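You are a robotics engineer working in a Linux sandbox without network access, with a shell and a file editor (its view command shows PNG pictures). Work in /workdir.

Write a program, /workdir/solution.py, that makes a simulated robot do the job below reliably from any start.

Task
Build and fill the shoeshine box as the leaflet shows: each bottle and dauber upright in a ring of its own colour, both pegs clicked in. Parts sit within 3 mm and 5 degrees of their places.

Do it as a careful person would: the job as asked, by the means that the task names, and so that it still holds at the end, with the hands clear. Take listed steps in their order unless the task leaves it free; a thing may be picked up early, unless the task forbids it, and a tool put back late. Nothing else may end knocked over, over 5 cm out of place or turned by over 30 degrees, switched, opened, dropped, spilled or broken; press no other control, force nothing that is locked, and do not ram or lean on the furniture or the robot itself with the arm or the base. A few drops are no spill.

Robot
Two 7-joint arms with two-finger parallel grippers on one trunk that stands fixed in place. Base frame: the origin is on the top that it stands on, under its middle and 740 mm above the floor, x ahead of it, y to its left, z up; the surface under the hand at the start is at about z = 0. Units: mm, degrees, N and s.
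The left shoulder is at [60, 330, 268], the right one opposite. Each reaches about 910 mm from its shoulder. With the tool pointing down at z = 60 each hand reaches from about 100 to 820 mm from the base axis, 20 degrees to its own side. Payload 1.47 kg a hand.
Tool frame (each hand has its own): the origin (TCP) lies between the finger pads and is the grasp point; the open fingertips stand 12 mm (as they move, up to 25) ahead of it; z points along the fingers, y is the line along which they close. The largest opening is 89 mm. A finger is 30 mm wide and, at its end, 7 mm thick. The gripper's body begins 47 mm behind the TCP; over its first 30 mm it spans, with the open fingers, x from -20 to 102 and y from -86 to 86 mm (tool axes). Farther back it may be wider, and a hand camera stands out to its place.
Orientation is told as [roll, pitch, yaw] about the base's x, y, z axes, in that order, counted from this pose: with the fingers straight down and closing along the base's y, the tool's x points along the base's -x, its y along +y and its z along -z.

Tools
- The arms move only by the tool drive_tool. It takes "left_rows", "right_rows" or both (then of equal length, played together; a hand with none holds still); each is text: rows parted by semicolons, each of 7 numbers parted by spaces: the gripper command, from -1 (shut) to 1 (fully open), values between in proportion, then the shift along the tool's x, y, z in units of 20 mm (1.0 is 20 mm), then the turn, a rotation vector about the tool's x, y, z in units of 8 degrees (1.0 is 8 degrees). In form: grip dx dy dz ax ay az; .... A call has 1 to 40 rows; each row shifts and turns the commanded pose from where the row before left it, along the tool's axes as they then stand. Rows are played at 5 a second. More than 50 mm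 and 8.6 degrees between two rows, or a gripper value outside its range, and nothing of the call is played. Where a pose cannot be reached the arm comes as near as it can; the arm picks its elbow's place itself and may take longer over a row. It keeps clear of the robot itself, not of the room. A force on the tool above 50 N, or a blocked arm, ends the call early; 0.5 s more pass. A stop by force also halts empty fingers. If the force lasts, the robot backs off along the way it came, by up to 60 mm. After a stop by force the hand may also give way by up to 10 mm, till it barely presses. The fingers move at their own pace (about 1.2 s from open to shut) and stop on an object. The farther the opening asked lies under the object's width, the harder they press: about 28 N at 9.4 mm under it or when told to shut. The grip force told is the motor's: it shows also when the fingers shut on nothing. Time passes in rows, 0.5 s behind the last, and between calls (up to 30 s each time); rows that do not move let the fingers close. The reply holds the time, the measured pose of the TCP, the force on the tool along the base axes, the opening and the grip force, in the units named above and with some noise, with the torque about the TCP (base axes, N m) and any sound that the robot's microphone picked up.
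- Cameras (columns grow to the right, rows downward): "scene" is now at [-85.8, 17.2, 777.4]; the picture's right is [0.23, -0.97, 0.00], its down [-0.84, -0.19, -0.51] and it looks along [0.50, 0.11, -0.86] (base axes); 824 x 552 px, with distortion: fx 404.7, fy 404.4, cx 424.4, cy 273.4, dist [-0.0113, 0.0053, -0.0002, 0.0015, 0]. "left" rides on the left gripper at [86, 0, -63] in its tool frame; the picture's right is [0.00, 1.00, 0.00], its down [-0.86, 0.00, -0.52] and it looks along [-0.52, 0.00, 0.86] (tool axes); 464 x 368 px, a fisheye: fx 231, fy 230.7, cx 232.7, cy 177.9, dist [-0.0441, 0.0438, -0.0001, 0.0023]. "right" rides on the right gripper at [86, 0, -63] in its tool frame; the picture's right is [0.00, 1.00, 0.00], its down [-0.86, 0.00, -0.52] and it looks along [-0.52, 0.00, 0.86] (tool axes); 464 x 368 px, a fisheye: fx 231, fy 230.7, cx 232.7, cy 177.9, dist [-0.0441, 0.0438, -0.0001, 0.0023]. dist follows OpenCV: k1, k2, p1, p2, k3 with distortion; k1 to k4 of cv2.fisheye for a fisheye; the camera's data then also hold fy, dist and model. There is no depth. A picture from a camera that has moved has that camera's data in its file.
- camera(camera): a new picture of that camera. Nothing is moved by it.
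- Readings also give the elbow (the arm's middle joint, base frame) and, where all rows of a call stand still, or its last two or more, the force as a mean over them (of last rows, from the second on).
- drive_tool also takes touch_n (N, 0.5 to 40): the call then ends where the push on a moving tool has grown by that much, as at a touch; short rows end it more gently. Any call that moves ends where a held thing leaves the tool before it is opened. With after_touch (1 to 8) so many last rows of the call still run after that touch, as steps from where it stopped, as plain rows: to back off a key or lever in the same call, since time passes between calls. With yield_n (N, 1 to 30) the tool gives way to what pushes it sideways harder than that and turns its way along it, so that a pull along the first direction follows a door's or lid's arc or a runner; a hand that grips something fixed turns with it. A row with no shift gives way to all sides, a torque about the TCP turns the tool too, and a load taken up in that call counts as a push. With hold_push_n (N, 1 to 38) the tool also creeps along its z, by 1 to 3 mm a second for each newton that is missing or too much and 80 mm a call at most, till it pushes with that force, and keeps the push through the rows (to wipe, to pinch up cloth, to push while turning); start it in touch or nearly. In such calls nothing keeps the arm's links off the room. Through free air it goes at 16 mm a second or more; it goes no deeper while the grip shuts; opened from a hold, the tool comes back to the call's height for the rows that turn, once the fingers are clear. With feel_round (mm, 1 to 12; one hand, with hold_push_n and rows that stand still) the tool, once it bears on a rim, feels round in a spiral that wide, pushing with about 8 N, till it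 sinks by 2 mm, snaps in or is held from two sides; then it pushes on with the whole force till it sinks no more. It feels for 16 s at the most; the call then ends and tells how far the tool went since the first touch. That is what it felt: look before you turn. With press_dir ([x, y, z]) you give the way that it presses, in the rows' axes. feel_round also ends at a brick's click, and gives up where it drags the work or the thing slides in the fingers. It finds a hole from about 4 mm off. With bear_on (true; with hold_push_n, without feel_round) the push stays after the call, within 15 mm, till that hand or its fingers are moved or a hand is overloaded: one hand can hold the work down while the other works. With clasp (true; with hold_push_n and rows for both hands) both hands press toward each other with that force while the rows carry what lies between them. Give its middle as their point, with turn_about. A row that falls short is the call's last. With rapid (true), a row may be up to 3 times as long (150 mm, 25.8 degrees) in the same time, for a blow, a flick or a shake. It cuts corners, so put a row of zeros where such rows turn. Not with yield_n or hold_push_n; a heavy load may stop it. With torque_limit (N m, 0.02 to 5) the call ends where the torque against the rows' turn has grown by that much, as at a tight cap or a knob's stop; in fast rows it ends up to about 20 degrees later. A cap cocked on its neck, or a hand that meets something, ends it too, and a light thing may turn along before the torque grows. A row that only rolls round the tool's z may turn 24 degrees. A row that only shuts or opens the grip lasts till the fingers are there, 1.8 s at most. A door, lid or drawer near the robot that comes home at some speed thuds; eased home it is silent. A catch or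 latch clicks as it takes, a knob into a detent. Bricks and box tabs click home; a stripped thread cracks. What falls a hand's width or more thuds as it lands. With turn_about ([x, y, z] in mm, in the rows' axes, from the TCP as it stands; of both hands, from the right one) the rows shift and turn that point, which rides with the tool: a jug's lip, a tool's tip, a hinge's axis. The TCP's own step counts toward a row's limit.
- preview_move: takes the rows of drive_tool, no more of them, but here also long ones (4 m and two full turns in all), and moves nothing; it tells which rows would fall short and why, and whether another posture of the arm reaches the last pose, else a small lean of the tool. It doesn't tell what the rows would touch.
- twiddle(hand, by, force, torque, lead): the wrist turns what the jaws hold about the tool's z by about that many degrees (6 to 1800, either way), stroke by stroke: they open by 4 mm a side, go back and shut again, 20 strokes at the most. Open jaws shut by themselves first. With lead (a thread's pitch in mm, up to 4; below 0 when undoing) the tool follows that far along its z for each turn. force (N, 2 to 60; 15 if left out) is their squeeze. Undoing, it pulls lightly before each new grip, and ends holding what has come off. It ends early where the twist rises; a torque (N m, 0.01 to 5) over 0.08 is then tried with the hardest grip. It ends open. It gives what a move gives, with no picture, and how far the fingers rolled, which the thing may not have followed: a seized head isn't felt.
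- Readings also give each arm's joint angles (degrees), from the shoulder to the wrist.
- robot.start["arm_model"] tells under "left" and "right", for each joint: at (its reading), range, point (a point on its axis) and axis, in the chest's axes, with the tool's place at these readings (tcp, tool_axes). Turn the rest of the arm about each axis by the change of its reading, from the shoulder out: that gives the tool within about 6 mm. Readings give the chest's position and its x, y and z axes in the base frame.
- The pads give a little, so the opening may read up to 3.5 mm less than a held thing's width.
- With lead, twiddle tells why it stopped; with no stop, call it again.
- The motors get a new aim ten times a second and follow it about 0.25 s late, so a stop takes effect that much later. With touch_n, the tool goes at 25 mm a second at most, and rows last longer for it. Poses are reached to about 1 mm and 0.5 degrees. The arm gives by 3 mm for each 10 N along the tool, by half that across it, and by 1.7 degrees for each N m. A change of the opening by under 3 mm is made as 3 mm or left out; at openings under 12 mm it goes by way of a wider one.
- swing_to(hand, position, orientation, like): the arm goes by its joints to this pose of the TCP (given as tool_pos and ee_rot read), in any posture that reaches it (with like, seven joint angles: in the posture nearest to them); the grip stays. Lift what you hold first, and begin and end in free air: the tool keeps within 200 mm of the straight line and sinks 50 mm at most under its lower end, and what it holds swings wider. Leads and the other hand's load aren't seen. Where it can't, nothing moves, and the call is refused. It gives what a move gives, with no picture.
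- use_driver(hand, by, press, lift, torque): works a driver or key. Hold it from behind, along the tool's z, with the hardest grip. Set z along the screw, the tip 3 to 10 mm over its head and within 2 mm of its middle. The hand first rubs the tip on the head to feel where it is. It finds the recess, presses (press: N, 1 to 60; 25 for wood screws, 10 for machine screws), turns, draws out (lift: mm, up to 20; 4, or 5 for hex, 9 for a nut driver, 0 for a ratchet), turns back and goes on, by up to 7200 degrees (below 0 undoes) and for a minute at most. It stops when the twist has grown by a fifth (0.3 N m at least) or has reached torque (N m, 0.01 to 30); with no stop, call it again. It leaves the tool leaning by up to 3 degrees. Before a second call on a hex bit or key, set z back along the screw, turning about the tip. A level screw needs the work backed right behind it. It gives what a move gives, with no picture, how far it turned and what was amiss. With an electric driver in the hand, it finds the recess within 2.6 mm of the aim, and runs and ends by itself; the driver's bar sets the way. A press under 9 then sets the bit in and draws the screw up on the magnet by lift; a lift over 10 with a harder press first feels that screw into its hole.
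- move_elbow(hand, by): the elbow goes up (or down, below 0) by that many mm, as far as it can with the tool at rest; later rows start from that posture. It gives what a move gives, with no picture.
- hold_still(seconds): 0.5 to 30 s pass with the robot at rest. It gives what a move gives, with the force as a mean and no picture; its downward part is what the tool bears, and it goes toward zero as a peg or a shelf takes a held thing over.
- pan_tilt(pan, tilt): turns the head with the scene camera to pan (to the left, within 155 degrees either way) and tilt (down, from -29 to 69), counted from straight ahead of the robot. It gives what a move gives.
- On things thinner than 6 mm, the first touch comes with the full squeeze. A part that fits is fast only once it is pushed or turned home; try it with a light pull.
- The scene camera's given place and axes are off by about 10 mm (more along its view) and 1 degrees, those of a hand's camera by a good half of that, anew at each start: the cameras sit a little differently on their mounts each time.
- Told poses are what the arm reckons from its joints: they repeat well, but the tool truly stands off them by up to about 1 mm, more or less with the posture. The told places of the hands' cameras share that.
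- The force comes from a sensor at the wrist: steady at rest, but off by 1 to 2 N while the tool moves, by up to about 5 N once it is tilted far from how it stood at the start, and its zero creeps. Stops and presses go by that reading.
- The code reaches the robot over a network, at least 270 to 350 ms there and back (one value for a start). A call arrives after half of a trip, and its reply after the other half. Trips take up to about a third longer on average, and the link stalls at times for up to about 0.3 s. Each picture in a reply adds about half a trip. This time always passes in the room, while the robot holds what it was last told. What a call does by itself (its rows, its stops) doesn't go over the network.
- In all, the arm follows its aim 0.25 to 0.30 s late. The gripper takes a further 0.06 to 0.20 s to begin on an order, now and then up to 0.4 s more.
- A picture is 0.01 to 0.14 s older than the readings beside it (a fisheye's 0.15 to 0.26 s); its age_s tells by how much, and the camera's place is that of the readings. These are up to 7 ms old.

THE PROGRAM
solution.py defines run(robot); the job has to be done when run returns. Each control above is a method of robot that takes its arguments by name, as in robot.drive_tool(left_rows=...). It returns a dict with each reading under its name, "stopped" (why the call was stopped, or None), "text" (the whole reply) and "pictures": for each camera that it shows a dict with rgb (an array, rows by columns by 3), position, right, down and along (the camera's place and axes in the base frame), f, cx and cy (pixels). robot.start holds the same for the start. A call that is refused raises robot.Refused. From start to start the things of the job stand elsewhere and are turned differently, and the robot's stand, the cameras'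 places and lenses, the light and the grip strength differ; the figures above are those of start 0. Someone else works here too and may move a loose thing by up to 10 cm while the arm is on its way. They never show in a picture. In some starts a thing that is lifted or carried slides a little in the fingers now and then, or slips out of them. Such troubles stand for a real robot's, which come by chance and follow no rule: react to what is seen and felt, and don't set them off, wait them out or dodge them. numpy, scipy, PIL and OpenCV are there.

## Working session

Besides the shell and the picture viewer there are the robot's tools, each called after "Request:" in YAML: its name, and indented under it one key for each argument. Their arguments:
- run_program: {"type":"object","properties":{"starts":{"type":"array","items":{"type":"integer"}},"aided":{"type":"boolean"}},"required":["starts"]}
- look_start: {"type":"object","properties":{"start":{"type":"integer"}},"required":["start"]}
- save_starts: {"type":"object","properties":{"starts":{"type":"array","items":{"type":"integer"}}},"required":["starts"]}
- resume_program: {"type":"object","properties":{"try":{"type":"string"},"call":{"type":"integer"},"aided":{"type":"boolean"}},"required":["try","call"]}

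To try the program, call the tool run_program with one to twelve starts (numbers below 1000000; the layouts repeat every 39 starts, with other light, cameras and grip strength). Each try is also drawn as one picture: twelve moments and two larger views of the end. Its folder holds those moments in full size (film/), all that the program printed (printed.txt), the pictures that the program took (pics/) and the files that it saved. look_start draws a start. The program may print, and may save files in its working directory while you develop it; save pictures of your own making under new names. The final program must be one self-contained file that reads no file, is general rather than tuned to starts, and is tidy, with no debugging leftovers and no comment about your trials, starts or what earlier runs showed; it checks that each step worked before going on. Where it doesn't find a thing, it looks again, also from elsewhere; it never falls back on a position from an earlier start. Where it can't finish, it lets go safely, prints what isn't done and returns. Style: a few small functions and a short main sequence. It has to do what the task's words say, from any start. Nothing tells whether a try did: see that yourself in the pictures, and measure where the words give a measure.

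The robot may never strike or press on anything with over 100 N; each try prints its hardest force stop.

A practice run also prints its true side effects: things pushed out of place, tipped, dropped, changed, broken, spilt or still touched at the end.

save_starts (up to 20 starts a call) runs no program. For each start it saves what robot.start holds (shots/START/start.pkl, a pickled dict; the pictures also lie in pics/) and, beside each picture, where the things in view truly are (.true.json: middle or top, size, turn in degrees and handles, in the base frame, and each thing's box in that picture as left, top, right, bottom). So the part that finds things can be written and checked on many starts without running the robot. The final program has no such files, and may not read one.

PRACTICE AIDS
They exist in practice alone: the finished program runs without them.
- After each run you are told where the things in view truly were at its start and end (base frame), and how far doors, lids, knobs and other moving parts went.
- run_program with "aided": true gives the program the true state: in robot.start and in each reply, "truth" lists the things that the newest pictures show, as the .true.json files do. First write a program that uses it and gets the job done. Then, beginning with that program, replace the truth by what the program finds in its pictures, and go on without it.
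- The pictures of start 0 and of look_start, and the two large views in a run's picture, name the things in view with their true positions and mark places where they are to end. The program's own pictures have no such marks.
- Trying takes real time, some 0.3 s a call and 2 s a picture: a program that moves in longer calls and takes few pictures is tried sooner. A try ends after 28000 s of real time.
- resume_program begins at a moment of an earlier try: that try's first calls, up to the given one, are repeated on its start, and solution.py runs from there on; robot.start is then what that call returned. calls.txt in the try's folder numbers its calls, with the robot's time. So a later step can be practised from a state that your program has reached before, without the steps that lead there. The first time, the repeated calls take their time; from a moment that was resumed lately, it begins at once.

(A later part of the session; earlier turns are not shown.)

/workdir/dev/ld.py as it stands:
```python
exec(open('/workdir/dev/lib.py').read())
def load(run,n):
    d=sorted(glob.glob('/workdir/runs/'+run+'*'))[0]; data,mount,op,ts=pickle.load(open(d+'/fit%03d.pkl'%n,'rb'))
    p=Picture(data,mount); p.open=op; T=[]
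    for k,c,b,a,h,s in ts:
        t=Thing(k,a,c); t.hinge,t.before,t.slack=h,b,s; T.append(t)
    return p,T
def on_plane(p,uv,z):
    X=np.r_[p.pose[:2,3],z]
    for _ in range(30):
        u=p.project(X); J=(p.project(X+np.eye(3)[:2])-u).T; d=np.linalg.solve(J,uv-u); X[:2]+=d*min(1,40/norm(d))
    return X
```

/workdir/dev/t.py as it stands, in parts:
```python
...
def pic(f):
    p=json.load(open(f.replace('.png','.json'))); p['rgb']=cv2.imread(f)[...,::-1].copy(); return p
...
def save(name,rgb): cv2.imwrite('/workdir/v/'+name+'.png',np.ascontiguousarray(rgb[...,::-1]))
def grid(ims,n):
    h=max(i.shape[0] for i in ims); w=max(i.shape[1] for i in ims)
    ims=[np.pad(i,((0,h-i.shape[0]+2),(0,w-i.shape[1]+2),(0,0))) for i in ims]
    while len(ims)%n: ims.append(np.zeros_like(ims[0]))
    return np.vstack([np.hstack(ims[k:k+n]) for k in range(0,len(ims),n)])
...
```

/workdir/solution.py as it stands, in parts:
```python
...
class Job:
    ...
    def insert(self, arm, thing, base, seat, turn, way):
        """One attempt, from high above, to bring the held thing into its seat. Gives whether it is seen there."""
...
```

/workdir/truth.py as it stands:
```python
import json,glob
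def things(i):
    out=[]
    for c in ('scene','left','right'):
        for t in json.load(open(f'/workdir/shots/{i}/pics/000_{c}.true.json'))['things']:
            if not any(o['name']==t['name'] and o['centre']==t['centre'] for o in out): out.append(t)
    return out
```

```bash
cd /workdir; cut -c1-150 runs/043_start317/calls.txt | sed -n 60,150p; ls runs/043_start317/pics | head -5;  ls runs/043_start317/pics | wc -l; cat dev/build.sh; cat dev/run.py
```

```text
60 113.7 s camera
61 118.6 s drive_tool
62 118.9 s camera
63 125.1 s drive_tool
64 130.8 s drive_tool
65 132.8 s drive_tool
66 135.0 s drive_tool
67 140.5 s drive_tool
68 140.9 s camera
69 142.4 s drive_tool
70 144.5 s drive_tool
71 146.0 s drive_tool
72 147.2 s swing_to
73 147.6 s preview_move
74 148.7 s drive_tool
75 150.7 s drive_tool
76 153.9 s drive_tool
77 155.8 s drive_tool
78 159.1 s swing_to
79 159.4 s preview_move
80 161.0 s drive_tool
81 162.6 s drive_tool
82 163.0 s camera
83 167.2 s drive_tool
84 169.0 s drive_tool
85 171.1 s drive_tool
86 172.5 s drive_tool
87 176.1 s swing_to
88 176.5 s preview_move
89 177.9 s drive_tool
90 178.3 s camera
91 183.0 s drive_tool
92 183.3 s camera
93 189.4 s drive_tool
94 195.1 s drive_tool
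95 197.0 s drive_tool
96 199.7 s drive_tool
97 205.1 s drive_tool
98 205.5 s camera
99 207.8 s drive_tool
100 209.8 s drive_tool
101 211.4 s drive_tool
102 212.6 s swing_to
103 213.0 s preview_move
104 214.0 s drive_tool
105 215.9 s drive_tool
106 219.1 s drive_tool
107 221.1 s drive_tool
108 224.6 s swing_to
109 225.9 s swing_to
110 226.3 s preview_move
111 227.6 s drive_tool
112 229.9 s drive_tool
113 234.1 s swing_to
114 234.4 s preview_move
115 235.6 s drive_tool
116 237.3 s drive_tool
117 237.6 s camera
118 242.7 s drive_tool
119 244.4 s drive_tool
120 247.0 s drive_tool
121 249.0 s swing_to
122 250.4 s swing_to
123 250.8 s preview_move
124 252.3 s drive_tool
125 252.7 s camera
126 257.2 s drive_tool
127 257.6 s camera
128 262.2 s drive_tool
129 263.9 s drive_tool
130 265.6 s drive_tool
131 267.3 s drive_tool
132 268.6 s swing_to
133 270.7 s swing_to
134 271.1 s preview_move
135 273.4 s drive_tool
136 273.7 s camera
137 278.1 s drive_tool
138 278.6 s camera
139 283.3 s drive_tool
140 285.7 s drive_tool
141 287.5 s drive_tool
142 290.0 s drive_tool
143 291.4 s swing_to
144 292.9 s swing_to
145 293.3 s preview_move
146 295.6 s drive_tool
147 295.9 s camera
148 300.4 s drive_tool
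149 300.7 s camera
150 305.4 s drive_tool
000_left.json
000_left.png
000_right.json
000_right.png
000_scene.json
320
#!/bin/bash
# build.sh clean | log | drops 'python list expr'
cd /workdir
case $1 in
clean) cat src/*.py > solution.py;;
log) { cat src/*.py; echo 'import pickle,glob,time,sys,os'; grep '^KIND=' dev/lib.py; tail -n +2 dev/run.py; } > solution.py;;
drops) printf '%s\n' "exec(open('/workdir/dev/run.py').read())" "DROPS[:]=$2" "log('DROPS',DROPS)" > solution.py;;
esac
python3 -m py_compile solution.py && wc -l solution.py
exec(open('/workdir/dev/lib.py').read())
import traceback
LOG=open('log.txt','w'); N=[0]; TRUTH={}; TIME={}; SEEN={}; JOB=[None]; T0=time.time()
def log(*a): print(*a,file=LOG,flush=True)
def f1(v): return '['+' '.join('%.1f'%x for x in np.ravel(v))+']'
class Spy:
    def __init__(s,r): s.r=r; s.start=r.start; s.Refused=r.Refused
    def __getattr__(s,k):
        def call(**kw):
            N[0]+=1
            t0=time.time()
            try: r=getattr(s.r,k)(**kw); TIME[k]=TIME.get(k,0)+np.array([1,time.time()-t0])
            except s.r.Refused as e: log(N[0],k,'REFUSED',e); raise
            if r.get('truth'): TRUTH['t']=r['truth']; changes(r['truth'])
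            h='left' if 'left_rows' in kw or kw.get('hand')=='left' else 'right'
            opt={a:b for a,b in kw.items() if not a.endswith('rows') and a!='press_dir'}
            if 'feel_round' in kw: log('  ',N[0],{a:b for a,b in r.items() if not a.startswith(('left','right','chest','head','text','pict','truth'))})
            snd={a:b for a,b in r.items() if a=='heard'}
            if k=='drive_tool' and (opt or r['stopped']) or snd: log('  ',N[0],h[0],opt,f1(r[h+'_tool_pos']),'F',f1(r[h+'_wrist_force']),'M',r[h+'_moment'],'w',r[h+'_grip_width'],snd or '',(r['stopped'] or '')[:160])
            elif r.get('stopped'): log('  ',N[0],k,r['stopped'])
            elif k=='preview_move' and 'every row is in reach' not in r: log('  ',N[0],r['text'][:300])
            return r
        return call
ALL=[]
def changes(ts):
    for t in ts:
        if t['name'] not in KIND or any(o['name']==t['name'] and norm(np.subtract(o['centre'],t['centre']))<15 for o in ALL): continue
        if t['foot_top_z'][0]<9:
            if JOB[0] and len(ALL)>15: log(N[0],'NEWPLACE',t['name'],t['centre'],t['foot_top_z'],t['yaw'],'tools',*[f1(a.tool[:3,3]) for a in JOB[0].arms])
            ALL.append(t)
def true_err(t):
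    c=[o for o in TRUTH.get('t',[]) if KIND.get(o['name'])==t.kind]
    if not c: return ''
    o=min(c,key=lambda o:norm(o['centre']-t.middle())); e=t.middle()-o['centre']
    return ' err%s'%f1(e)+(' tilt%.0f/%.0f'%(np.degrees(np.arccos(np.clip(t.pose[2,2],-1,1))),o['tilt']) if t.kind in ROUND or o['tilt']>3 else ' %.1f'%((yaw_of(t.pose)-o['yaw']+90)%180-90))
QUIET=[0]
_fit=fit
def fit(slacks,pictures,others=(),*a,**k):
    before={t:t.pose for t in slacks}; r=_fit(slacks,pictures,others,*a,**k)
    if len(pictures)<5 and not QUIET[0]:
        log('  ',N[0],'fit%d'%len(pictures),' | '.join('%s %s q%.2f%s'%(t,f1(between(before[t]@t.hinge,t.pose@t.hinge)),q,true_err(t)) for t,q in zip(slacks,r)))
        p=pictures[-1]; old=SEEN.setdefault(N[0],[p.open,{}]); old[1].update({t:(before[t],slacks[t]) for t in slacks if t not in old[1]})
        pickle.dump((p.data,p.mount,old[0],[(t.kind,t.colour,old[1].get(t,[t.pose])[0],t.pose,t.hinge,old[1].get(t,[0,None])[1]) for t in {*old[1],*others}]),open('fit%03d.pkl'%N[0],'wb'))
    return r
_search=search
def search(thing,pictures,known,hunches,*a):
    QUIET[0]=1; t0=time.time(); r=_search(thing,pictures,known,hunches,*a); QUIET[0]=0
    log(N[0],'search%d'%len(pictures),thing,'q%.2f'%r,f1(thing.middle()),true_err(thing),'%.0fs'%(time.time()-t0))
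    pickle.dump(([(p.data,p.mount) for p in pictures],(thing.kind,thing.colour,thing.pose),[(t.kind,t.colour,t.pose) for t in known],hunches,a,TRUTH.get('t')),open('search%03d_%s.pkl'%(N[0],str(thing).replace(' ','')),'wb'))
    return r
def dump(s): pickle.dump(([(t.kind,t.colour,t.pose,t.hinge) for t in s.built],[(t.kind,t.colour,t.pose,t.hinge) for t in s.about],[(t.kind,t.colour,t.pose,t.hinge) for t in s.loose],[{k:v for k,v in vars(a).items() if k in('mount','opening','model','held','pinch')} for a in s.arms],s.loose.index(s.last) if s.last in s.loose else None),open('state%03d.pkl'%N[0],'wb'))
def traced(name):
    f=getattr(Job,name)
    def g(s,*a,**k):
        JOB[0]=s
        def show(x):
            if isinstance(x,Grip):
                T=a[1].pose@x.tool; return '%s twist%.0f lean%.0f w%.0f'%(f1(T[:3,3]),a[0].twist(T),np.degrees(np.arcsin(-T[2,0])),x.width)
            return x.name if isinstance(x,Arm) else '' if isinstance(x,np.ndarray) else x
        log(N[0],name,*[show(x) for x in a if not isinstance(x,list)])
        try: return f(s,*a,**k)
        except Failed as e: log(N[0],name,'FAILED',e); raise
        finally:
            dump(s)
            if name=='survey': log('mounts',*[f1(between(np.eye(4),a.mount)) for a in s.arms])
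    setattr(Job,name,g)
for _n in('survey','take','put','set_down','hand_over','review','drag','press'): traced(_n)
DROPS=[]; RNG=np.random.default_rng()
_put=Job.put
def put(s,arm,thing):
    key=thing.kind+('2' if thing.kind not in DROPS and any(t.kind==thing.kind for t in s.built) else '')
    if key in DROPS:
        DROPS.remove(key); T=pose(z=-RNG.uniform(0,60))@above(arm.tool); arm.move(T)
        G=arm.hub(s.goals(thing)[0]); d=(G-arm.tool)[:2,3]; far=norm(d); d=d/far; F=s.part('frame').pose
        if RNG.random()<.6:
            arm.move(above(T))
            for k in range(20):
                U=pose(*d*RNG.uniform(0,min(far,220)))@arm.tool
                if norm(np.maximum(abs(placed(inv(F),U[:3,3])[:2])-[142,80],0))>90 and arm.ease(U,20,[])>0: arm.move(U); break
        d=d*RNG.uniform(0,14)
        rows='; '.join('%.3f %.4f %.4f %.4f 0 0 0'%((arm.pinch+6)/44.5-1,*(arm.tool[:3,:3].T@[*d,0]/20)) for _ in range(4))
        arm.call(arm.robot.drive_tool,**{arm.name+'_rows':rows}); arm.robot.hold_still(seconds=1); arm.fingers(0); log(N[0],'DROPPED',thing,f1(arm.tool[:3,3]),f1(d)); raise Failed('dropped on purpose')
    return _put(s,arm,thing)
Job.put=put
_fi=Arm.fingers
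def fingers(s,w):
    r=_fi(s,w); log('  ',N[0],'fingers',w,'->',s.width,r or ''); return r
Arm.fingers=fingers
_in=Job.insert
def insert(s,arm,thing,base,seat,turn,legs):
    r=_in(s,arm,thing,base,seat,turn,legs); log(N[0],'insert',r,f1(between(base.pose@seat@turn,arm.tool@arm.held))); return r
Job.insert=insert
_lo=Arm.lower
def lower(s,T,*a):
    r=_lo(s,T,*a); log('  ',N[0],'lower %.1f'%r); return r
Arm.lower=lower
_run=run; REVIEWS=5; ONLY=[]
_build=Job.build
Job.build=lambda s,kind: (not ONLY or kind in ONLY) and _build(s,kind)
def run(robot):
    try: _run(Spy(robot))
    finally: log('END',N[0],'real %.0f'%(time.time()-T0),TIME)
def resumed(robot,name,n):
    b,a,l,arms,*last=pickle.load(open('/workdir/runs/%s/state%03d.pkl'%(name,n),'rb')); spy=Spy(robot); N[0]=n
    spy.start=dict(robot.start,arm_model={'left':arms[0]['model'],'right':arms[1]['model']}); job=Job(spy); JOB[0]=job
    def mk(k,c,T,h): t=Thing(k,T,c); t.hinge=h; return t
    job.built,job.about,job.loose=[[mk(*x) for x in g] for g in(b,a,l)]
    for arm,d in zip(job.arms,arms): vars(arm).update(d); arm.read(spy.start)
    if last and last[0] is not None: job.last=job.loose[last[0]]
    return job
def truth_of(kind,near):
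    return min([o for o in TRUTH['t'] if KIND.get(o['name'])==kind],key=lambda o:norm(np.subtract(o['centre'],near[:3,3])))
def bench(robot,name,n,count,size=(1.5,1.5,.5),seed=0,job=None):
    job=job or resumed(robot,name,n); arm=[a for a in job.arms if a.holds()][0]; thing=job.last; rng=np.random.default_rng(seed); w=Job.watch; res=[]
    def watch(s,arm,thing,base,pictures):
        r=w(s,arm,thing,base,pictures)
        if len(pictures)==2:
            e=rng.choice([-1,1],3)*size*rng.uniform(.5,1,3); F=s.part('frame').pose; F=pose(*arm.tool[:2,3],0,yaw_of(F)); s.shift_box(F@pose(e[0],e[1],yaw=e[2])@inv(F)); log(N[0],'INJECT',f1(e))
        return r
    Job.watch=watch
    for k in range(count):
        n0=N[0]; ok=job.insert(arm,thing,*job.approach(arm,thing)); res.append((bool(ok),n0)); arm.move(pose(z=55)@arm.tool,pace=8)
    Job.watch=w; print(thing,res); return job,arm,thing
```

```bash
cd /workdir; ls runs/043_start317/pics | grep png | tr '\n' ' '; echo; grep -n camera runs/043_start317/calls.txt | awk '{print $1,$2}' | tr '\n' ';'; cat dev/t.py | head -40
```

```text
000_left.png 000_right.png 000_scene.png 014_left.png 018_left.png 021_left.png 025_left.png 029_left.png 033_left.png 038_right.png 041_right.png 045_right.png 049_right.png 053_right.png 057_right.png 066_right.png 076_right.png 079_right.png 088_right.png 104_right.png 114_right.png 116_right.png 124_right.png 146_left.png 155_left.png 157_left.png 167_left.png 170_left.png 180_left.png 182_left.png 191_left.png 203_left.png 206_left.png 209_left.png 213_left.png 216_left.png 219_left.png 224_right.png 227_right.png 230_right.png 233_right.png 236_right.png 240_right.png 248_left.png 254_left.png 261_left.png 267_left.png 276_left.png 278_left.png 288_left.png 290_left.png 299_left.png 302_left.png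 310_left.png 322_left.png 325_left.png 328_left.png 331_left.png 334_left.png 338_left.png 342_right.png 345_right.png 348_right.png 351_right.png 354_right.png 358_right.png 366_left.png 372_left.png 378_left.png 385_left.png 393_left.png 395_left.png 405_left.png 407_left.png 416_left.png 418_left.png 427_left.png 438_left.png 441_left.png 444_left.png 448_left.png 451_left.png 454_left.png 458_right.png 461_right.png 464_right.png 467_right.png 470_right.png 474_right.png 481_left.png 488_left.png 494_left.png 500_left.png 509_left.png 511_left.png 516_left.png 530_right.png 539_right.png 541_right.png 544_right.png 556_left.png 563_left.png 566_left.png 569_left.png 578_left.png 587_left.png 589_left.png 592_left.png 601_left.png 610_left.png 612_left.png 615_left.png 623_left.png 633_left.png 635_left.png 638_left.png 647_left.png 656_left.png 658_left.png 662_left.png 670_left.png 679_left.png 681_left.png 684_left.png 699_right.png 707_right.png 709_right.png 712_right.png 720_right.png 731_left.png 734_left.png 738_left.png 741_left.png 744_left.png 747_left.png 751_right.png 754_right.png 757_right.png 760_right.png 763_right.png 766_right.png 774_right.png 780_right.png 786_right.png 792_right.png 799_right.png 801_right.png 807_right.png 815_right.png 823_right.png 825_right.png 830_right.png 846_right.png 854_right.png 856_right.png 862_right.png 876_right.png 884_right.png 886_right.png 889_right.png 
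11:11 20.1;14:14 24.5;17:17 28.7;20:20 32.7;23:23 38.7;26:26 43.8;30:30 49.0;33:33 52.8;36:36 57.9;39:39 62.0;42:42 67.8;45:45 72.9;52:52 98.7;60:60 113.7;62:62 118.9;68:68 140.9;82:82 163.0;90:90 178.3;92:92 183.3;98:98 205.5;117:117 237.6;125:125 252.7;127:127 257.6;136:136 273.7;138:138 278.6;147:147 295.9;149:149 300.7;157:157 316.6;168:168 338.2;171:171 341.9;174:174 345.6;177:177 349.7;180:180 355.5;183:183 360.5;187:187 368.4;190:190 372.0;193:193 376.5;196:196 380.5;199:199 386.3;202:202 391.3;209:209 433.8;215:215 443.0;221:221 452.1;227:227 469.4;235:235 484.5;237:237 489.3;246:246 504.1;248:248 508.8;257:257 523.5;259:259 528.4;267:267 544.8;278:278 568.8;281:281 572.5;284:284 577.6;287:287 581.6;290:290 587.5;293:293 592.5;297:297 598.4;300:300 602.0;303:303 605.6;306:306 610.5;309:309 616.4;312:312 621.4;319:319 662.3;325:325 671.5;331:331 680.7;337:337 697.5;345:345 712.8;347:347 717.8;356:356 734.2;358:358 739.1;367:367 756.1;369:369 761.0;377:377 776.7;388:388 800.0;391:391 805.4;394:394 808.9;397:397 813.2;400:400 819.1;403:403 824.1;407:407 830.0;410:410 833.7;413:413 837.4;416:416 841.4;419:419 847.4;422:422 853.2;429:429 894.8;435:435 904.0;441:441 913.4;447:447 930.7;455:455 946.1;457:457 951.1;462:462 965.9;476:476 990.7;484:484 1002.7;486:486 1011.1;489:489 1017.0;501:501 1036.9;508:508 1047.6;510:510 1055.2;513:513 1061.0;522:522 1073.8;531:531 1087.6;533:533 1095.2;536:536 1101.5;544:544 1114.6;553:553 1131.7;555:555 1139.2;558:558 1144.9;566:566 1159.0;575:575 1173.5;577:577 1181.3;580:580 1187.1;589:589 1203.1;598:598 1216.0;600:600 1223.8;603:603 1229.4;611:611 1242.9;620:620 1259.3;622:622 1266.9;625:625 1273.0;639:639 1296.5;647:647 1308.9;649:649 1316.5;652:652 1322.2;660:660 1335.5;671:671 1355.7;674:674 1359.4;677:677 1364.5;680:680 1368.6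;683:683 1374.5;686:686 1379.5;690:690 1387.2;693:693 1391.0;696:696 1395.2;699:699 1399.4;702:702 1405.2;705:705 1410.2;712:712 1446.6;718:718 1455.8;724:724 1465.0;730:730 1478.1;737:737 1492.6;739:739 1497.7;745:745 1515.0;752:752 1525.8;760:760 1540.2;762:762 1545.0;767:767 1553.6;783:783 1576.6;791:791 1589.3;793:793 1593.9;798:798 1602.5;812:812 1622.5;820:820 1638.0;822:822 1643.3;825:825 1650.5;import sys,pickle; sys.path.insert(0,'/workdir/dev'); sys.path.insert(0,'/workdir')
from base import *
from truth import things
def start(i): return pickle.load(open(f'/workdir/shots/{i}/start.pkl','rb'))
import json,glob
def pic(f):
    p=json.load(open(f.replace('.png','.json'))); p['rgb']=cv2.imread(f)[...,::-1].copy(); return p
def tri(obs):
    A=np.zeros((3,3)); b=np.zeros(3)
    for p,uv in obs:
        v=rays(p,[uv])[0]; M=np.eye(3)-np.outer(v,v); A+=M; b+=M@np.array(p['position'])
    X=np.linalg.solve(A,b); return X,[np.round(project(p,X)-uv,1) for p,uv in obs]
def save(name,rgb): cv2.imwrite('/workdir/v/'+name+'.png',np.ascontiguousarray(rgb[...,::-1]))
def grid(ims,n):
    h=max(i.shape[0] for i in ims); w=max(i.shape[1] for i in ims)
    ims=[np.pad(i,((0,h-i.shape[0]+2),(0,w-i.shape[1]+2),(0,0))) for i in ims]
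    while len(ims)%n: ims.append(np.zeros_like(ims[0]))
    return np.vstack([np.hstack(ims[k:k+n]) for k in range(0,len(ims),n)])
def ortho(p,o,u,v,w,h,s=2.):
    a,b=np.meshgrid((np.arange(int(w*s))+.5)/s-w/2,(np.arange(int(h*s))+.5)/s-h/2)
    X=np.asarray(o,float)+a[...,None]*np.asarray(u,float)+b[...,None]*np.asarray(v,float)
    m=project(p,X).astype(np.float32)
    return cv2.remap(p['rgb'],m[...,0],m[...,1],cv2.INTER_CUBIC)
```

```bash
cd /workdir; python3 - <<'E'
import sys; sys.path.insert(0,'dev')
from t import *
d='runs/043_start317/pics/'
save('a',grid([pic(d+n+'.png')['rgb'] for n in ('124_right','146_left','155_left','157_left','167_left','170_left','180_left','182_left','191_left','509_left','511_left','516_left')],3))
E
cp solution.py dev/solution_043.py; dev/build.sh log
```

```text
1369 solution.py
```

View /workdir/v/a.png

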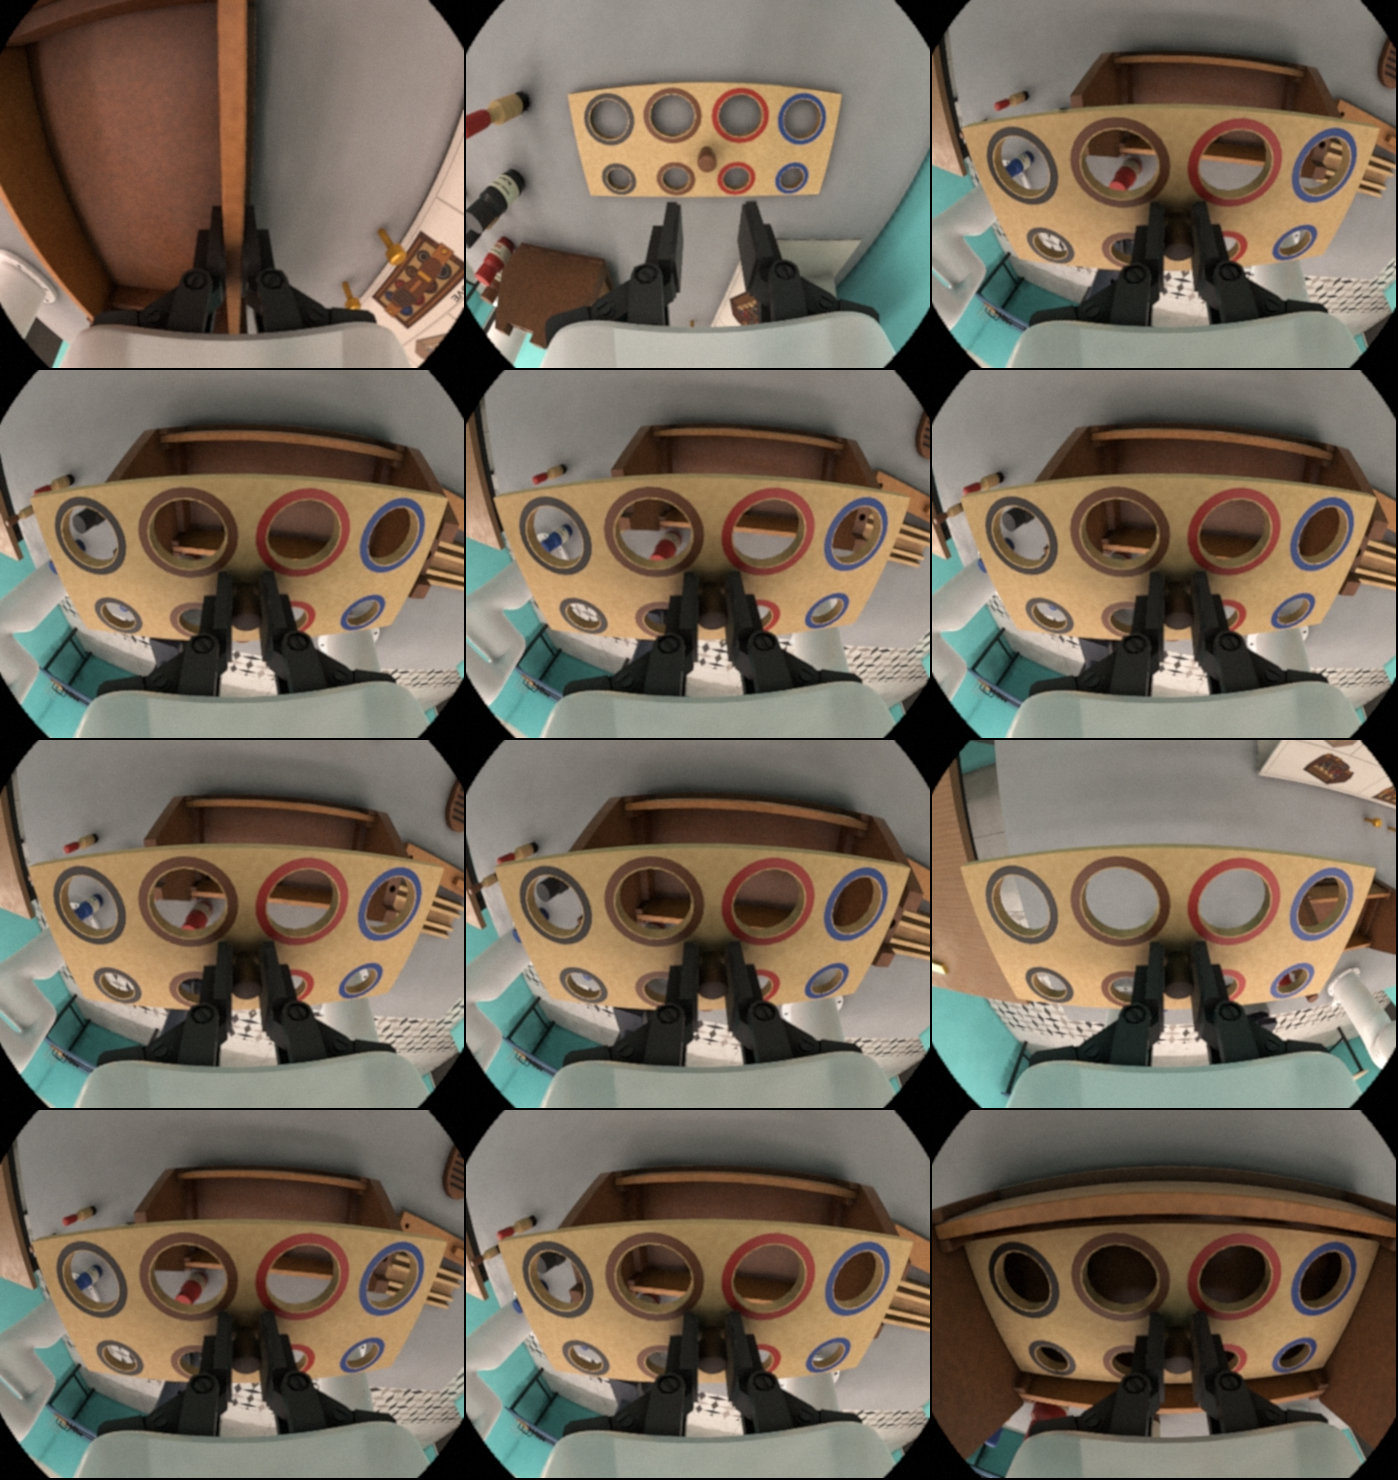

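Request:
run_program:
  starts: [317]
  aided: true

```text
start 317: the program ran to its end; ended at 1490 s after 715 calls; force stops 0; side effects: none; picture: runs/044_start317/film.png
truly, at the start (base frame, mm): shoeshine frame middle [311.0, -129.0, 75.0], turned -84.0 degrees; side board middle [240.0, -440.0, 31.0], turned -90.0 degrees; side board middle [290.0, -440.0, 31.0], turned -90.0 degrees; cream bottle middle [254.0, 129.0, 44.0], turned -110.0 degrees; cream dauber middle [198.0, 73.0, 43.0], turned 87.0 degrees; cream bottle middle [118.0, -119.0, 44.0], turned 53.0 degrees; cream dauber middle [217.0, 398.0, 43.0], turned 129.0 degrees; cream bottle middle [174.0, -18.0, 44.0], turned -79.0 degrees; cream dauber middle [291.0, 233.0, 43.0], turned -119.0 degrees; cream bottle middle [141.0, 249.0, 44.0], turned -12.0 degrees; cream dauber middle [102.0, 82.0, 43.0], turned -167.0 degrees; hole plate middle [487.0, 210.0, 16.0], turned 10.0 degrees; top bar middle [344.0, -482.0, 19.0], turned -94.0 degrees; footrest middle [530.0, -438.0, 14.0], turned 180.0 degrees; lock peg middle [529.0, -161.0, 21.0], turned -145.0 degrees; lock peg middle [527.0, -249.0, 21.0], turned -129.0 degrees
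truly, at the end (base frame, mm): shoeshine frame middle [311.0, -131.0, 75.0], turned -84.0 degrees; side board middle [379.0, -124.0, 38.0], turned 96.0 degrees; side board middle [244.0, -139.0, 38.0], turned 96.0 degrees; cream bottle middle [254.0, 129.0, 44.0], turned -110.0 degrees; cream dauber middle [198.0, 73.0, 43.0], turned 87.0 degrees; cream bottle middle [118.0, -119.0, 44.0], turned 53.0 degrees; cream dauber middle [217.0, 398.0, 43.0], turned 129.0 degrees; cream bottle middle [174.0, -18.0, 44.0], turned -79.0 degrees; cream dauber middle [291.0, 233.0, 43.0], turned -119.0 degrees; cream bottle middle [141.0, 249.0, 44.0], turned -12.0 degrees; cream dauber middle [102.0, 82.0, 43.0], turned -167.0 degrees; hole plate middle [439.0, 242.0, 16.0], turned -90.0 degrees; top bar middle [344.0, -482.0, 19.0], turned -94.0 degrees; footrest middle [530.0, -438.0, 14.0], turned 180.0 degrees; lock peg middle [529.0, -161.0, 21.0], turned -145.0 degrees; lock peg middle [527.0, -249.0, 21.0], turned -129.0 degrees
plate: it does not go in
plate: it does not go in
plate: it does not go in
plate: it does not go in
plate: it does not go in
plate: it does not go in
not done: plate, rest, bar, black bottle, brown bottle, red bottle, blue bottle, black dauber, brown dauber, red dauber, blue dauber, peg, peg
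```

```bash
cd /workdir; cp dev/solution_043.py solution.py; cut -c1-230 runs/044_start317/log.txt | sed -n 1,110p
```

```text
0 survey
   10 fingers 89 -> 88.9 
   13 fingers 89 -> 88.9 
   16 fingers 89 -> 88.9 
   19 fingers 89 -> 88.9 
   22 fingers 89 -> 88.9 
   25 fingers 89 -> 88.9 
   29 fingers 89 -> 88.9 
   32 fingers 89 -> 88.9 
   35 fingers 89 -> 88.9 
   38 fingers 89 -> 88.9 
   41 fingers 89 -> 88.9 
   44 fingers 89 -> 88.9 
mounts [-5.5 4.5 -7.8 0.1 -0.1 0.2] [0.9 3.0 -6.6 -0.1 0.1 0.4]
46 take right board [289.8 -440.5 54.0] twist-64 lean-0 w8
   52 fit1 board [-0.5 -0.1 -0.4 0.0 -0.0 0.0] q0.86 err[-0.7 -0.6 -0.4] -0.0
   53 r {'touch_n': 5} [290.7 -440.7 53.7] F [0.1 -0.2 -0.2] M [0.04, 0.01, 0.0] w 24.2  
   53 lower 0.1
   54 fingers 0 -> 8.2 
54 put right board
   60 fit1 board [0.0 0.2 0.0 0.0 -0.0 0.1] q0.93 err[1.1 0.7 -0.5] -0.3
   60 fit1 frame [0.1 -0.7 0.0 0.0 -0.0 0.4] q0.81 err[0.9 0.3 0.0] 0.5
   60 fit1 frame [0.1 -0.7 0.0 0.0 -0.0 0.4] q0.81 err[0.9 0.3 0.0] 0.5
   61 r {'touch_n': 5} [275.3 -133.5 204.9] F [0.1 -0.2 -0.5] M [0.04, 0.0, -0.01] w 8.2  
   62 fit1 board [-0.0 -0.7 0.0 -0.1 -0.0 0.4] q0.93 err[1.0 0.9 -1.0] 0.3
   62 fit2 frame [-0.4 0.1 0.7 0.0 -0.0 -0.4] q0.75 err[0.8 -0.1 0.7] 0.1
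   62 fit2 frame [-0.4 0.1 0.7 0.0 -0.0 -0.4] q0.75 err[0.8 -0.1 0.7] 0.1
   63 r {'touch_n': 5} [245.7 -136.2 123.1] F [0.6 3.1 -0.7] M [0.15, -0.02, 0.13] w 8.2  
   64 r {'hold_push_n': 4} [236.8 -137.2 106.0] F [5.0 0.6 2.1] M [0.06, -0.21, -0.03] w 8.2  
   66 r {'touch_n': 4} [243.7 -136.9 87.6] F [0.4 0.0 -0.9] M [0.05, 0.06, 0.01] w 8.2  stopped in row 7 (right hand): the force on the tool changed by as much as was asked; the commanded pose now lies on the row's line, as far al
   66 lower 29.0
   67 r {'hold_push_n': 4} [244.0 -137.9 66.7] F [0.0 -0.3 -0.5] M [0.06, 0.04, 0.03] w 8.2  
   68 fit1 board [0.0 0.0 -0.0 0.0 -0.0 -0.0] q1.00 err[0.5 0.1 -0.2] 0.4
   68 fit1 frame [-2.0 1.6 0.1 0.0 -0.0 0.5] q0.74 err[1.0 -1.1 0.8] -0.4
   68 fit1 frame [-2.2 1.5 0.1 0.0 -0.0 0.5] q0.74 err[1.0 -1.3 0.8] -0.4
68 insert True [-0.9 -0.2 6.0 -0.7 -0.2 -0.2]
   69 fingers 16 -> 16.0 
70 press board 
   71 fingers 0 -> 0.0 
   76 r {'touch_n': 10} [244.9 -139.0 87.3] F [-0.4 -0.5 1.2] M [0.06, 0.03, -0.02] w 0.0  stopped in row 12 (right hand): the force on the tool changed by as much as was asked; the commanded pose now lies on the row's line, as fa
   76 lower 19.5
77 take right board [239.7 -440.7 54.0] twist-58 lean0 w8
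   82 fit1 board [-0.5 -0.0 -0.1 0.0 -0.0 -0.0] q0.73 err[-0.8 -0.7 -0.1] -0.1
   83 r {'touch_n': 5} [239.5 -441.1 53.7] F [0.2 -0.1 0.0] M [0.03, 0.0, -0.01] w 24.2  
   83 lower -0.2
   84 fingers 0 -> 8.2 
84 put right board
   90 fit1 board [0.0 0.4 0.0 0.0 -0.1 0.1] q0.90 err[-0.2 1.3 -0.7] 0.2
   90 fit1 frame [0.8 0.6 -0.4 0.0 0.0 -0.1] q0.69 err[0.4 -0.4 0.4] -0.5
   90 fit1 frame [0.8 0.6 -0.4 0.0 0.0 -0.1] q0.68 err[0.4 -0.4 0.3] -0.5
   91 r {'touch_n': 5} [347.4 -126.8 205.8] F [0.4 -0.2 -0.6] M [0.03, 0.05, -0.01] w 8.2  
   92 fit1 board [0.0 0.1 0.1 0.0 -0.0 -0.1] q0.90 err[0.2 1.3 0.2] -0.3
   92 fit2 frame [0.3 0.0 0.7 0.0 -0.0 -0.1] q0.75 err[0.3 -0.0 1.0] -0.6
   92 fit2 frame [0.3 0.0 0.7 0.0 -0.0 -0.1] q0.75 err[0.3 -0.0 1.0] -0.6
   93 r {'touch_n': 5} [376.4 -122.5 123.6] F [0.0 4.3 0.1] M [0.01, 0.02, 0.02] w 8.2  
   94 r {'hold_push_n': 4} [384.5 -121.6 106.4] F [-1.2 3.5 0.8] M [0.02, 0.17, -0.02] w 8.2  
   96 r {'touch_n': 4} [378.3 -122.3 81.6] F [0.3 0.2 -0.1] M [-0.04, -0.02, -0.03] w 8.2  stopped in row 10 (right hand): the force on the tool changed by as much as was asked; the commanded pose now lies on the row's line, as fa
   96 lower 22.9
   97 r {'hold_push_n': 4} [378.4 -123.2 60.5] F [-0.3 -0.1 3.2] M [0.27, 0.11, 0.04] w 8.2  
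   98 fit1 board [0.0 0.1 -0.0 0.0 -0.0 0.1] q1.00 err[0.2 0.6 -0.1] 0.2
   98 fit1 frame [-2.6 -0.5 0.3 0.0 0.0 0.1] q0.51 err[0.4 -0.8 1.4] 0.5
   98 fit1 frame [5.6 3.5 -1.3 -0.0 0.0 0.6] q0.66 err[-4.4 6.9 -0.3] 1.0
98 insert True [8.2 4.1 1.2 -0.1 0.0 -0.8]
   99 fingers 16 -> 16.0 
100 press board 
   101 fingers 0 -> 0.0 
   106 r {'touch_n': 10} [374.1 -116.2 87.5] F [-0.1 0.2 0.1] M [0.03, 0.0, 0.0] w 0.0  stopped in row 11 (right hand): the force on the tool changed by as much as was asked; the commanded pose now lies on the row's line, as far a
   106 lower 20.8
111 take left plate [488.5 203.7 32.0] twist116 lean0 w16
   117 fit1 plate [1.3 0.0 0.5 0.0 -0.0 -0.1] q0.99 err[1.6 0.6 0.5] -0.1
   118 l {'touch_n': 5} [489.5 203.8 33.8] F [0.2 0.0 0.3] M [-0.01, 0.03, 0.0] w 31.6  
   118 lower 1.3
   119 fingers 0 -> 15.6 
119 put left plate
   125 fit1 plate [0.2 0.5 -0.6 -0.3 0.0 -0.1] q0.93 err[0.9 -2.1 -0.2] tilt11/12
   125 fit1 frame [6.1 -4.7 0.2 0.0 0.0 -0.9] q0.65 err[-0.6 13.6 -0.1] 0.1
   125 fit1 frame [6.1 -4.6 0.2 0.0 0.0 -0.9] q0.65 err[-0.6 13.6 -0.1] 0.1
   126 l {'touch_n': 5} [304.1 -123.4 214.5] F [0.2 0.3 -0.4] M [-0.08, 0.02, 0.01] w 15.6  
   127 fit1 plate [0.0 -0.3 -0.0 0.2 0.0 0.0] q0.94 err[0.8 -1.7 1.0] tilt12/12
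   127 fit2 frame [0.5 0.1 0.4 0.0 -0.0 0.1] q0.56 err[-0.7 14.1 0.2] 0.3
   127 fit2 frame [0.5 0.1 0.4 0.0 -0.0 0.1] q0.56 err[-0.7 14.1 0.2] 0.3
   128 l {'touch_n': 5} [304.2 -123.8 152.2] F [0.3 -0.1 1.6] M [0.15, 0.0, 0.0] w 16.0  stopped in row 16 (left hand): the force on the tool changed by as much as was asked; the commanded pose now lies on the row's line, as far a
128 insert False [-0.6 0.4 82.4 0.2 12.8 0.1]
   136 fit1 plate [0.0 0.0 0.7 1.4 -0.1 0.1] q0.94 err[1.5 -1.4 1.3] tilt14/14
   136 fit1 frame [0.1 -0.3 0.3 -0.0 -0.0 0.0] q0.51 err[-0.4 14.2 0.5] 0.3
   136 fit1 frame [0.0 -0.3 0.3 -0.0 -0.0 0.0] q0.51 err[-0.4 14.1 0.6] 0.3
   137 l {'touch_n': 5} [305.3 -123.7 215.3] F [0.1 0.3 -1.0] M [-0.06, 0.02, 0.01] w 15.6  
   138 fit1 plate [-0.0 -0.0 -0.1 -0.0 -0.0 -0.0] q0.94 err[2.0 -1.3 1.0] tilt12/12
   138 fit2 frame [-0.0 0.1 0.5 -0.0 0.0 0.0] q0.51 err[-0.5 14.2 1.1] 0.3
   138 fit2 frame [-0.0 0.1 0.5 -0.0 0.0 0.0] q0.51 err[-0.5 14.2 1.1] 0.3
   139 l {'touch_n': 5} [303.0 -124.0 152.4] F [0.2 -0.7 1.5] M [0.16, 0.02, 0.03] w 16.0  stopped in row 16 (left hand): the force on the tool changed by as much as was asked; the commanded pose now lies on the row's line, as far
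139 insert False [-0.3 -1.1 81.1 0.1 13.0 0.0]
   147 fit1 plate [0.1 0.1 0.4 0.1 0.1 0.4] q0.94 err[0.5 -2.3 0.9] tilt12/12
   147 fit1 frame [-0.7 -0.0 0.2 -0.0 -0.0 -0.0] q0.52 err[-0.4 13.5 1.2] 0.3
   147 fit1 frame [-0.7 -0.0 0.2 -0.0 -0.0 -0.0] q0.52 err[-0.4 13.5 1.2] 0.3
   148 l {'touch_n': 5} [304.3 -123.3 217.1] F [0.1 0.5 -0.5] M [-0.1, 0.02, 0.01] w 15.6  
   149 fit1 plate [-0.0 0.1 -0.0 -0.2 0.0 0.0] q0.94 err[1.0 -0.9 0.4] tilt12/12
   149 fit2 frame [0.5 0.2 -0.4 -0.0 -0.0 0.0] q0.49 err[-0.7 14.0 0.8] 0.3
   149 fit2 frame [0.6 0.1 -0.5 -0.0 -0.0 0.1] q0.53 err[-0.7 14.1 0.8] 0.4
   150 l {'touch_n': 5} [304.7 -124.2 152.1] F [0.6 -1.3 2.0] M [0.2, 0.04, -0.03] w 16.4  stopped in row 16 (left hand): the force on the tool changed by as much as was asked; the commanded pose now lies on the row's line, as far
150 insert False [0.2 0.9 80.5 0.2 12.5 -0.2]
151 put FAILED it does not go in
151 set_down left plate
   157 fit1 plate [-0.1 -0.2 -0.0 0.2 -0.2 0.2] q0.96 err[1.3 -0.6 1.2] -0.5
159 NEWPLACE hole plate [439.0, 243.0, 16.0] [0.0, 32.0] -90.0 tools [433.0 240.8 79.3] [289.7 -710.4 360.3]
   159 l {'touch_n': 3} [432.7 242.6 35.0] F [0.0 0.3 0.6] M [0.09, 0.01, 0.06] w 15.6  stopped in row 24 (left hand): the force on the tool changed by as much as was asked; the commanded pose now lies on the row's line, as far al
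   159 lower 2.2
   160 fingers 31.6 -> 31.6 
161 review
   167 fingers 89 -> 88.9 
```

```bash
cd /workdir; cat dev/lib.py | head -30; cat dev/g.py; ls runs/044_start317 | tr '\n' ' ' | cut -c1-1500; grep -n 'review\|search' runs/044_start317/log.txt | cut -c1-200
```

```text
import pickle,glob,time,sys,os
for _f in sorted(glob.glob('/workdir/src/*.py')): exec(compile(open(_f).read(),_f,'exec'))
np.set_printoptions(precision=2,suppress=True,linewidth=170)
def save(name,rgb): cv2.imwrite('/workdir/v/'+name+'.png',np.ascontiguousarray(rgb[...,::-1]))
def grid(ims,n):
    h=max(i.shape[0] for i in ims); w=max(i.shape[1] for i in ims)
    ims=[np.pad(i if i.ndim==3 else np.dstack([i]*3),((0,h-i.shape[0]+2),(0,w-i.shape[1]+2),(0,0))) for i in ims]
    while len(ims)%n: ims.append(np.zeros_like(ims[0]))
    return np.vstack([np.hstack(ims[k:k+n]) for k in range(0,len(ims),n)])
KIND={'shoeshine frame':'frame','side board':'board','cream bottle':'bottle','cream dauber':'dauber','hole plate':'plate','top bar':'bar','footrest':'rest','lock peg':'peg'}
def from_truth(ts):
    return [Thing(KIND[t['name']],pose(*t['centre'][:2],t['foot_top_z'][0],t['yaw'])) for t in ts if t['name'] in KIND]
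def layout(i):
    sys.path.insert(0,'/workdir'); import truth; return from_truth(truth.things(i%39))
def overlay(p,things,others=(),s=2,mask=True):
    im=cv2.resize((255*(p.rgb/255.)**.8).astype(np.uint8),None,fx=s,fy=s,interpolation=cv2.INTER_CUBIC)
    if mask:
        c,_=cv2.findContours(cv2.resize(p.open,None,fx=s,fy=s,interpolation=0),cv2.RETR_LIST,cv2.CHAIN_APPROX_NONE); cv2.drawContours(im,c,-1,(255,255,0),1)
    for t in things:
        X,g,gap,st=p.match(t,{*things,*others},2)
        for u,a,b in zip(p.project(X),gap,st):
            cv2.circle(im,tuple(((u+.5)*s-.5).round().astype(int)),1,(0,255,0) if b>.2 and abs(a)<1 else (255,0,255),-1)
    return im[::-1,::-1]
def layout(i):
    import json; ts=[]
    for c in('scene','left','right'):
        for t in json.load(open(f'/workdir/shots/{i%39}/pics/000_{c}.true.json'))['things']:
            if not any(o['centre']==t['centre'] for o in ts): ts.append(t)
    T=from_truth(ts)
    for k in('bottle','dauber'):
exec(open('/workdir/dev/ld.py').read())
ims=[]
for n in sys.argv[2:]:
    p,T=load(sys.argv[1],int(n)); im=overlay(p,[t for t in T if t.slack],T).copy(); cv2.putText(im,n,(10,30),0,1,(255,255,0),2); ims.append(im if len(sys.argv)<5 else cv2.resize(im,None,fx=.66,fy=.66,interpolation=cv2.INTER_AREA))
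save('a',grid(ims,min(len(ims),2 if len(ims)<5 else 3)))
calls.txt film film.png fit052.pkl fit060.pkl fit062.pkl fit068.pkl fit082.pkl fit090.pkl fit092.pkl fit098.pkl fit117.pkl fit125.pkl fit127.pkl fit136.pkl fit138.pkl fit147.pkl fit149.pkl fit157.pkl fit227.pkl fit235.pkl fit237.pkl fit246.pkl fit248.pkl fit257.pkl fit259.pkl fit267.pkl fit337.pkl fit345.pkl fit347.pkl fit356.pkl fit358.pkl fit367.pkl fit369.pkl fit377.pkl fit447.pkl fit455.pkl fit457.pkl fit466.pkl fit468.pkl fit477.pkl fit479.pkl fit487.pkl fit557.pkl fit565.pkl fit567.pkl fit576.pkl fit578.pkl fit587.pkl fit589.pkl fit597.pkl fit667.pkl fit675.pkl fit677.pkl fit686.pkl fit688.pkl fit697.pkl fit699.pkl fit707.pkl log.txt pics printed.txt search203_plate.pkl search221_plate.pkl search313_plate.pkl search331_plate.pkl search423_plate.pkl search441_plate.pkl search533_plate.pkl search551_plate.pkl search643_plate.pkl search661_plate.pkl solution.py state046.pkl state054.pkl state077.pkl state084.pkl state107.pkl state119.pkl state151.pkl state161.pkl state221.pkl state229.pkl state261.pkl state271.pkl state331.pkl state339.pkl state371.pkl state381.pkl state441.pkl state449.pkl state481.pkl state491.pkl state551.pkl state559.pkl state591.pkl state601.pkl state661.pkl state669.pkl state701.pkl state711.pkl 
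109:161 review
122:203 search12 plate q2.13 [440.0 242.7 16.4]  err[1.0 -0.3 0.4] -0.0 42s
123:221 search3 plate q2.17 [439.7 242.6 16.6]  err[0.7 -0.4 0.6] -0.1 8s
163:271 review
176:313 search12 plate q2.13 [440.2 240.5 16.5]  err[1.2 0.5 0.5] -0.1 39s
177:331 search3 plate q2.07 [440.1 239.9 16.5]  err[1.1 -0.1 0.5] -0.2 8s
217:381 review
230:423 search12 plate q2.11 [440.2 241.7 16.6]  err[1.2 -0.3 0.6] 0.1 42s
231:441 search3 plate q2.10 [440.3 241.2 16.7]  err[1.3 -0.8 0.7] 0.1 8s
271:491 review
284:533 search12 plate q2.13 [440.8 240.7 16.4]  err[0.8 -0.3 0.4] 0.2 40s
285:551 search3 plate q2.07 [440.5 240.5 16.4]  err[0.5 -0.5 0.4] 0.2 8s
325:601 review
338:643 search12 plate q2.13 [440.2 240.6 16.4]  err[1.2 0.6 0.4] -0.2 41s
339:661 search3 plate q2.08 [440.0 240.1 16.5]  err[1.0 0.1 0.5] -0.3 8s
379:END 715 real 1572 {'swing_to': array([171.        , 303.56724167]), 'preview_move': array([60.        , 25.29031086]), 'drive_tool': array([341.        , 696.07611632]), 'camera': array([143.     
```

```bash
cd /workdir; python3 dev/g.py 044_start317 98 125 127
```

```text
(no output)
```

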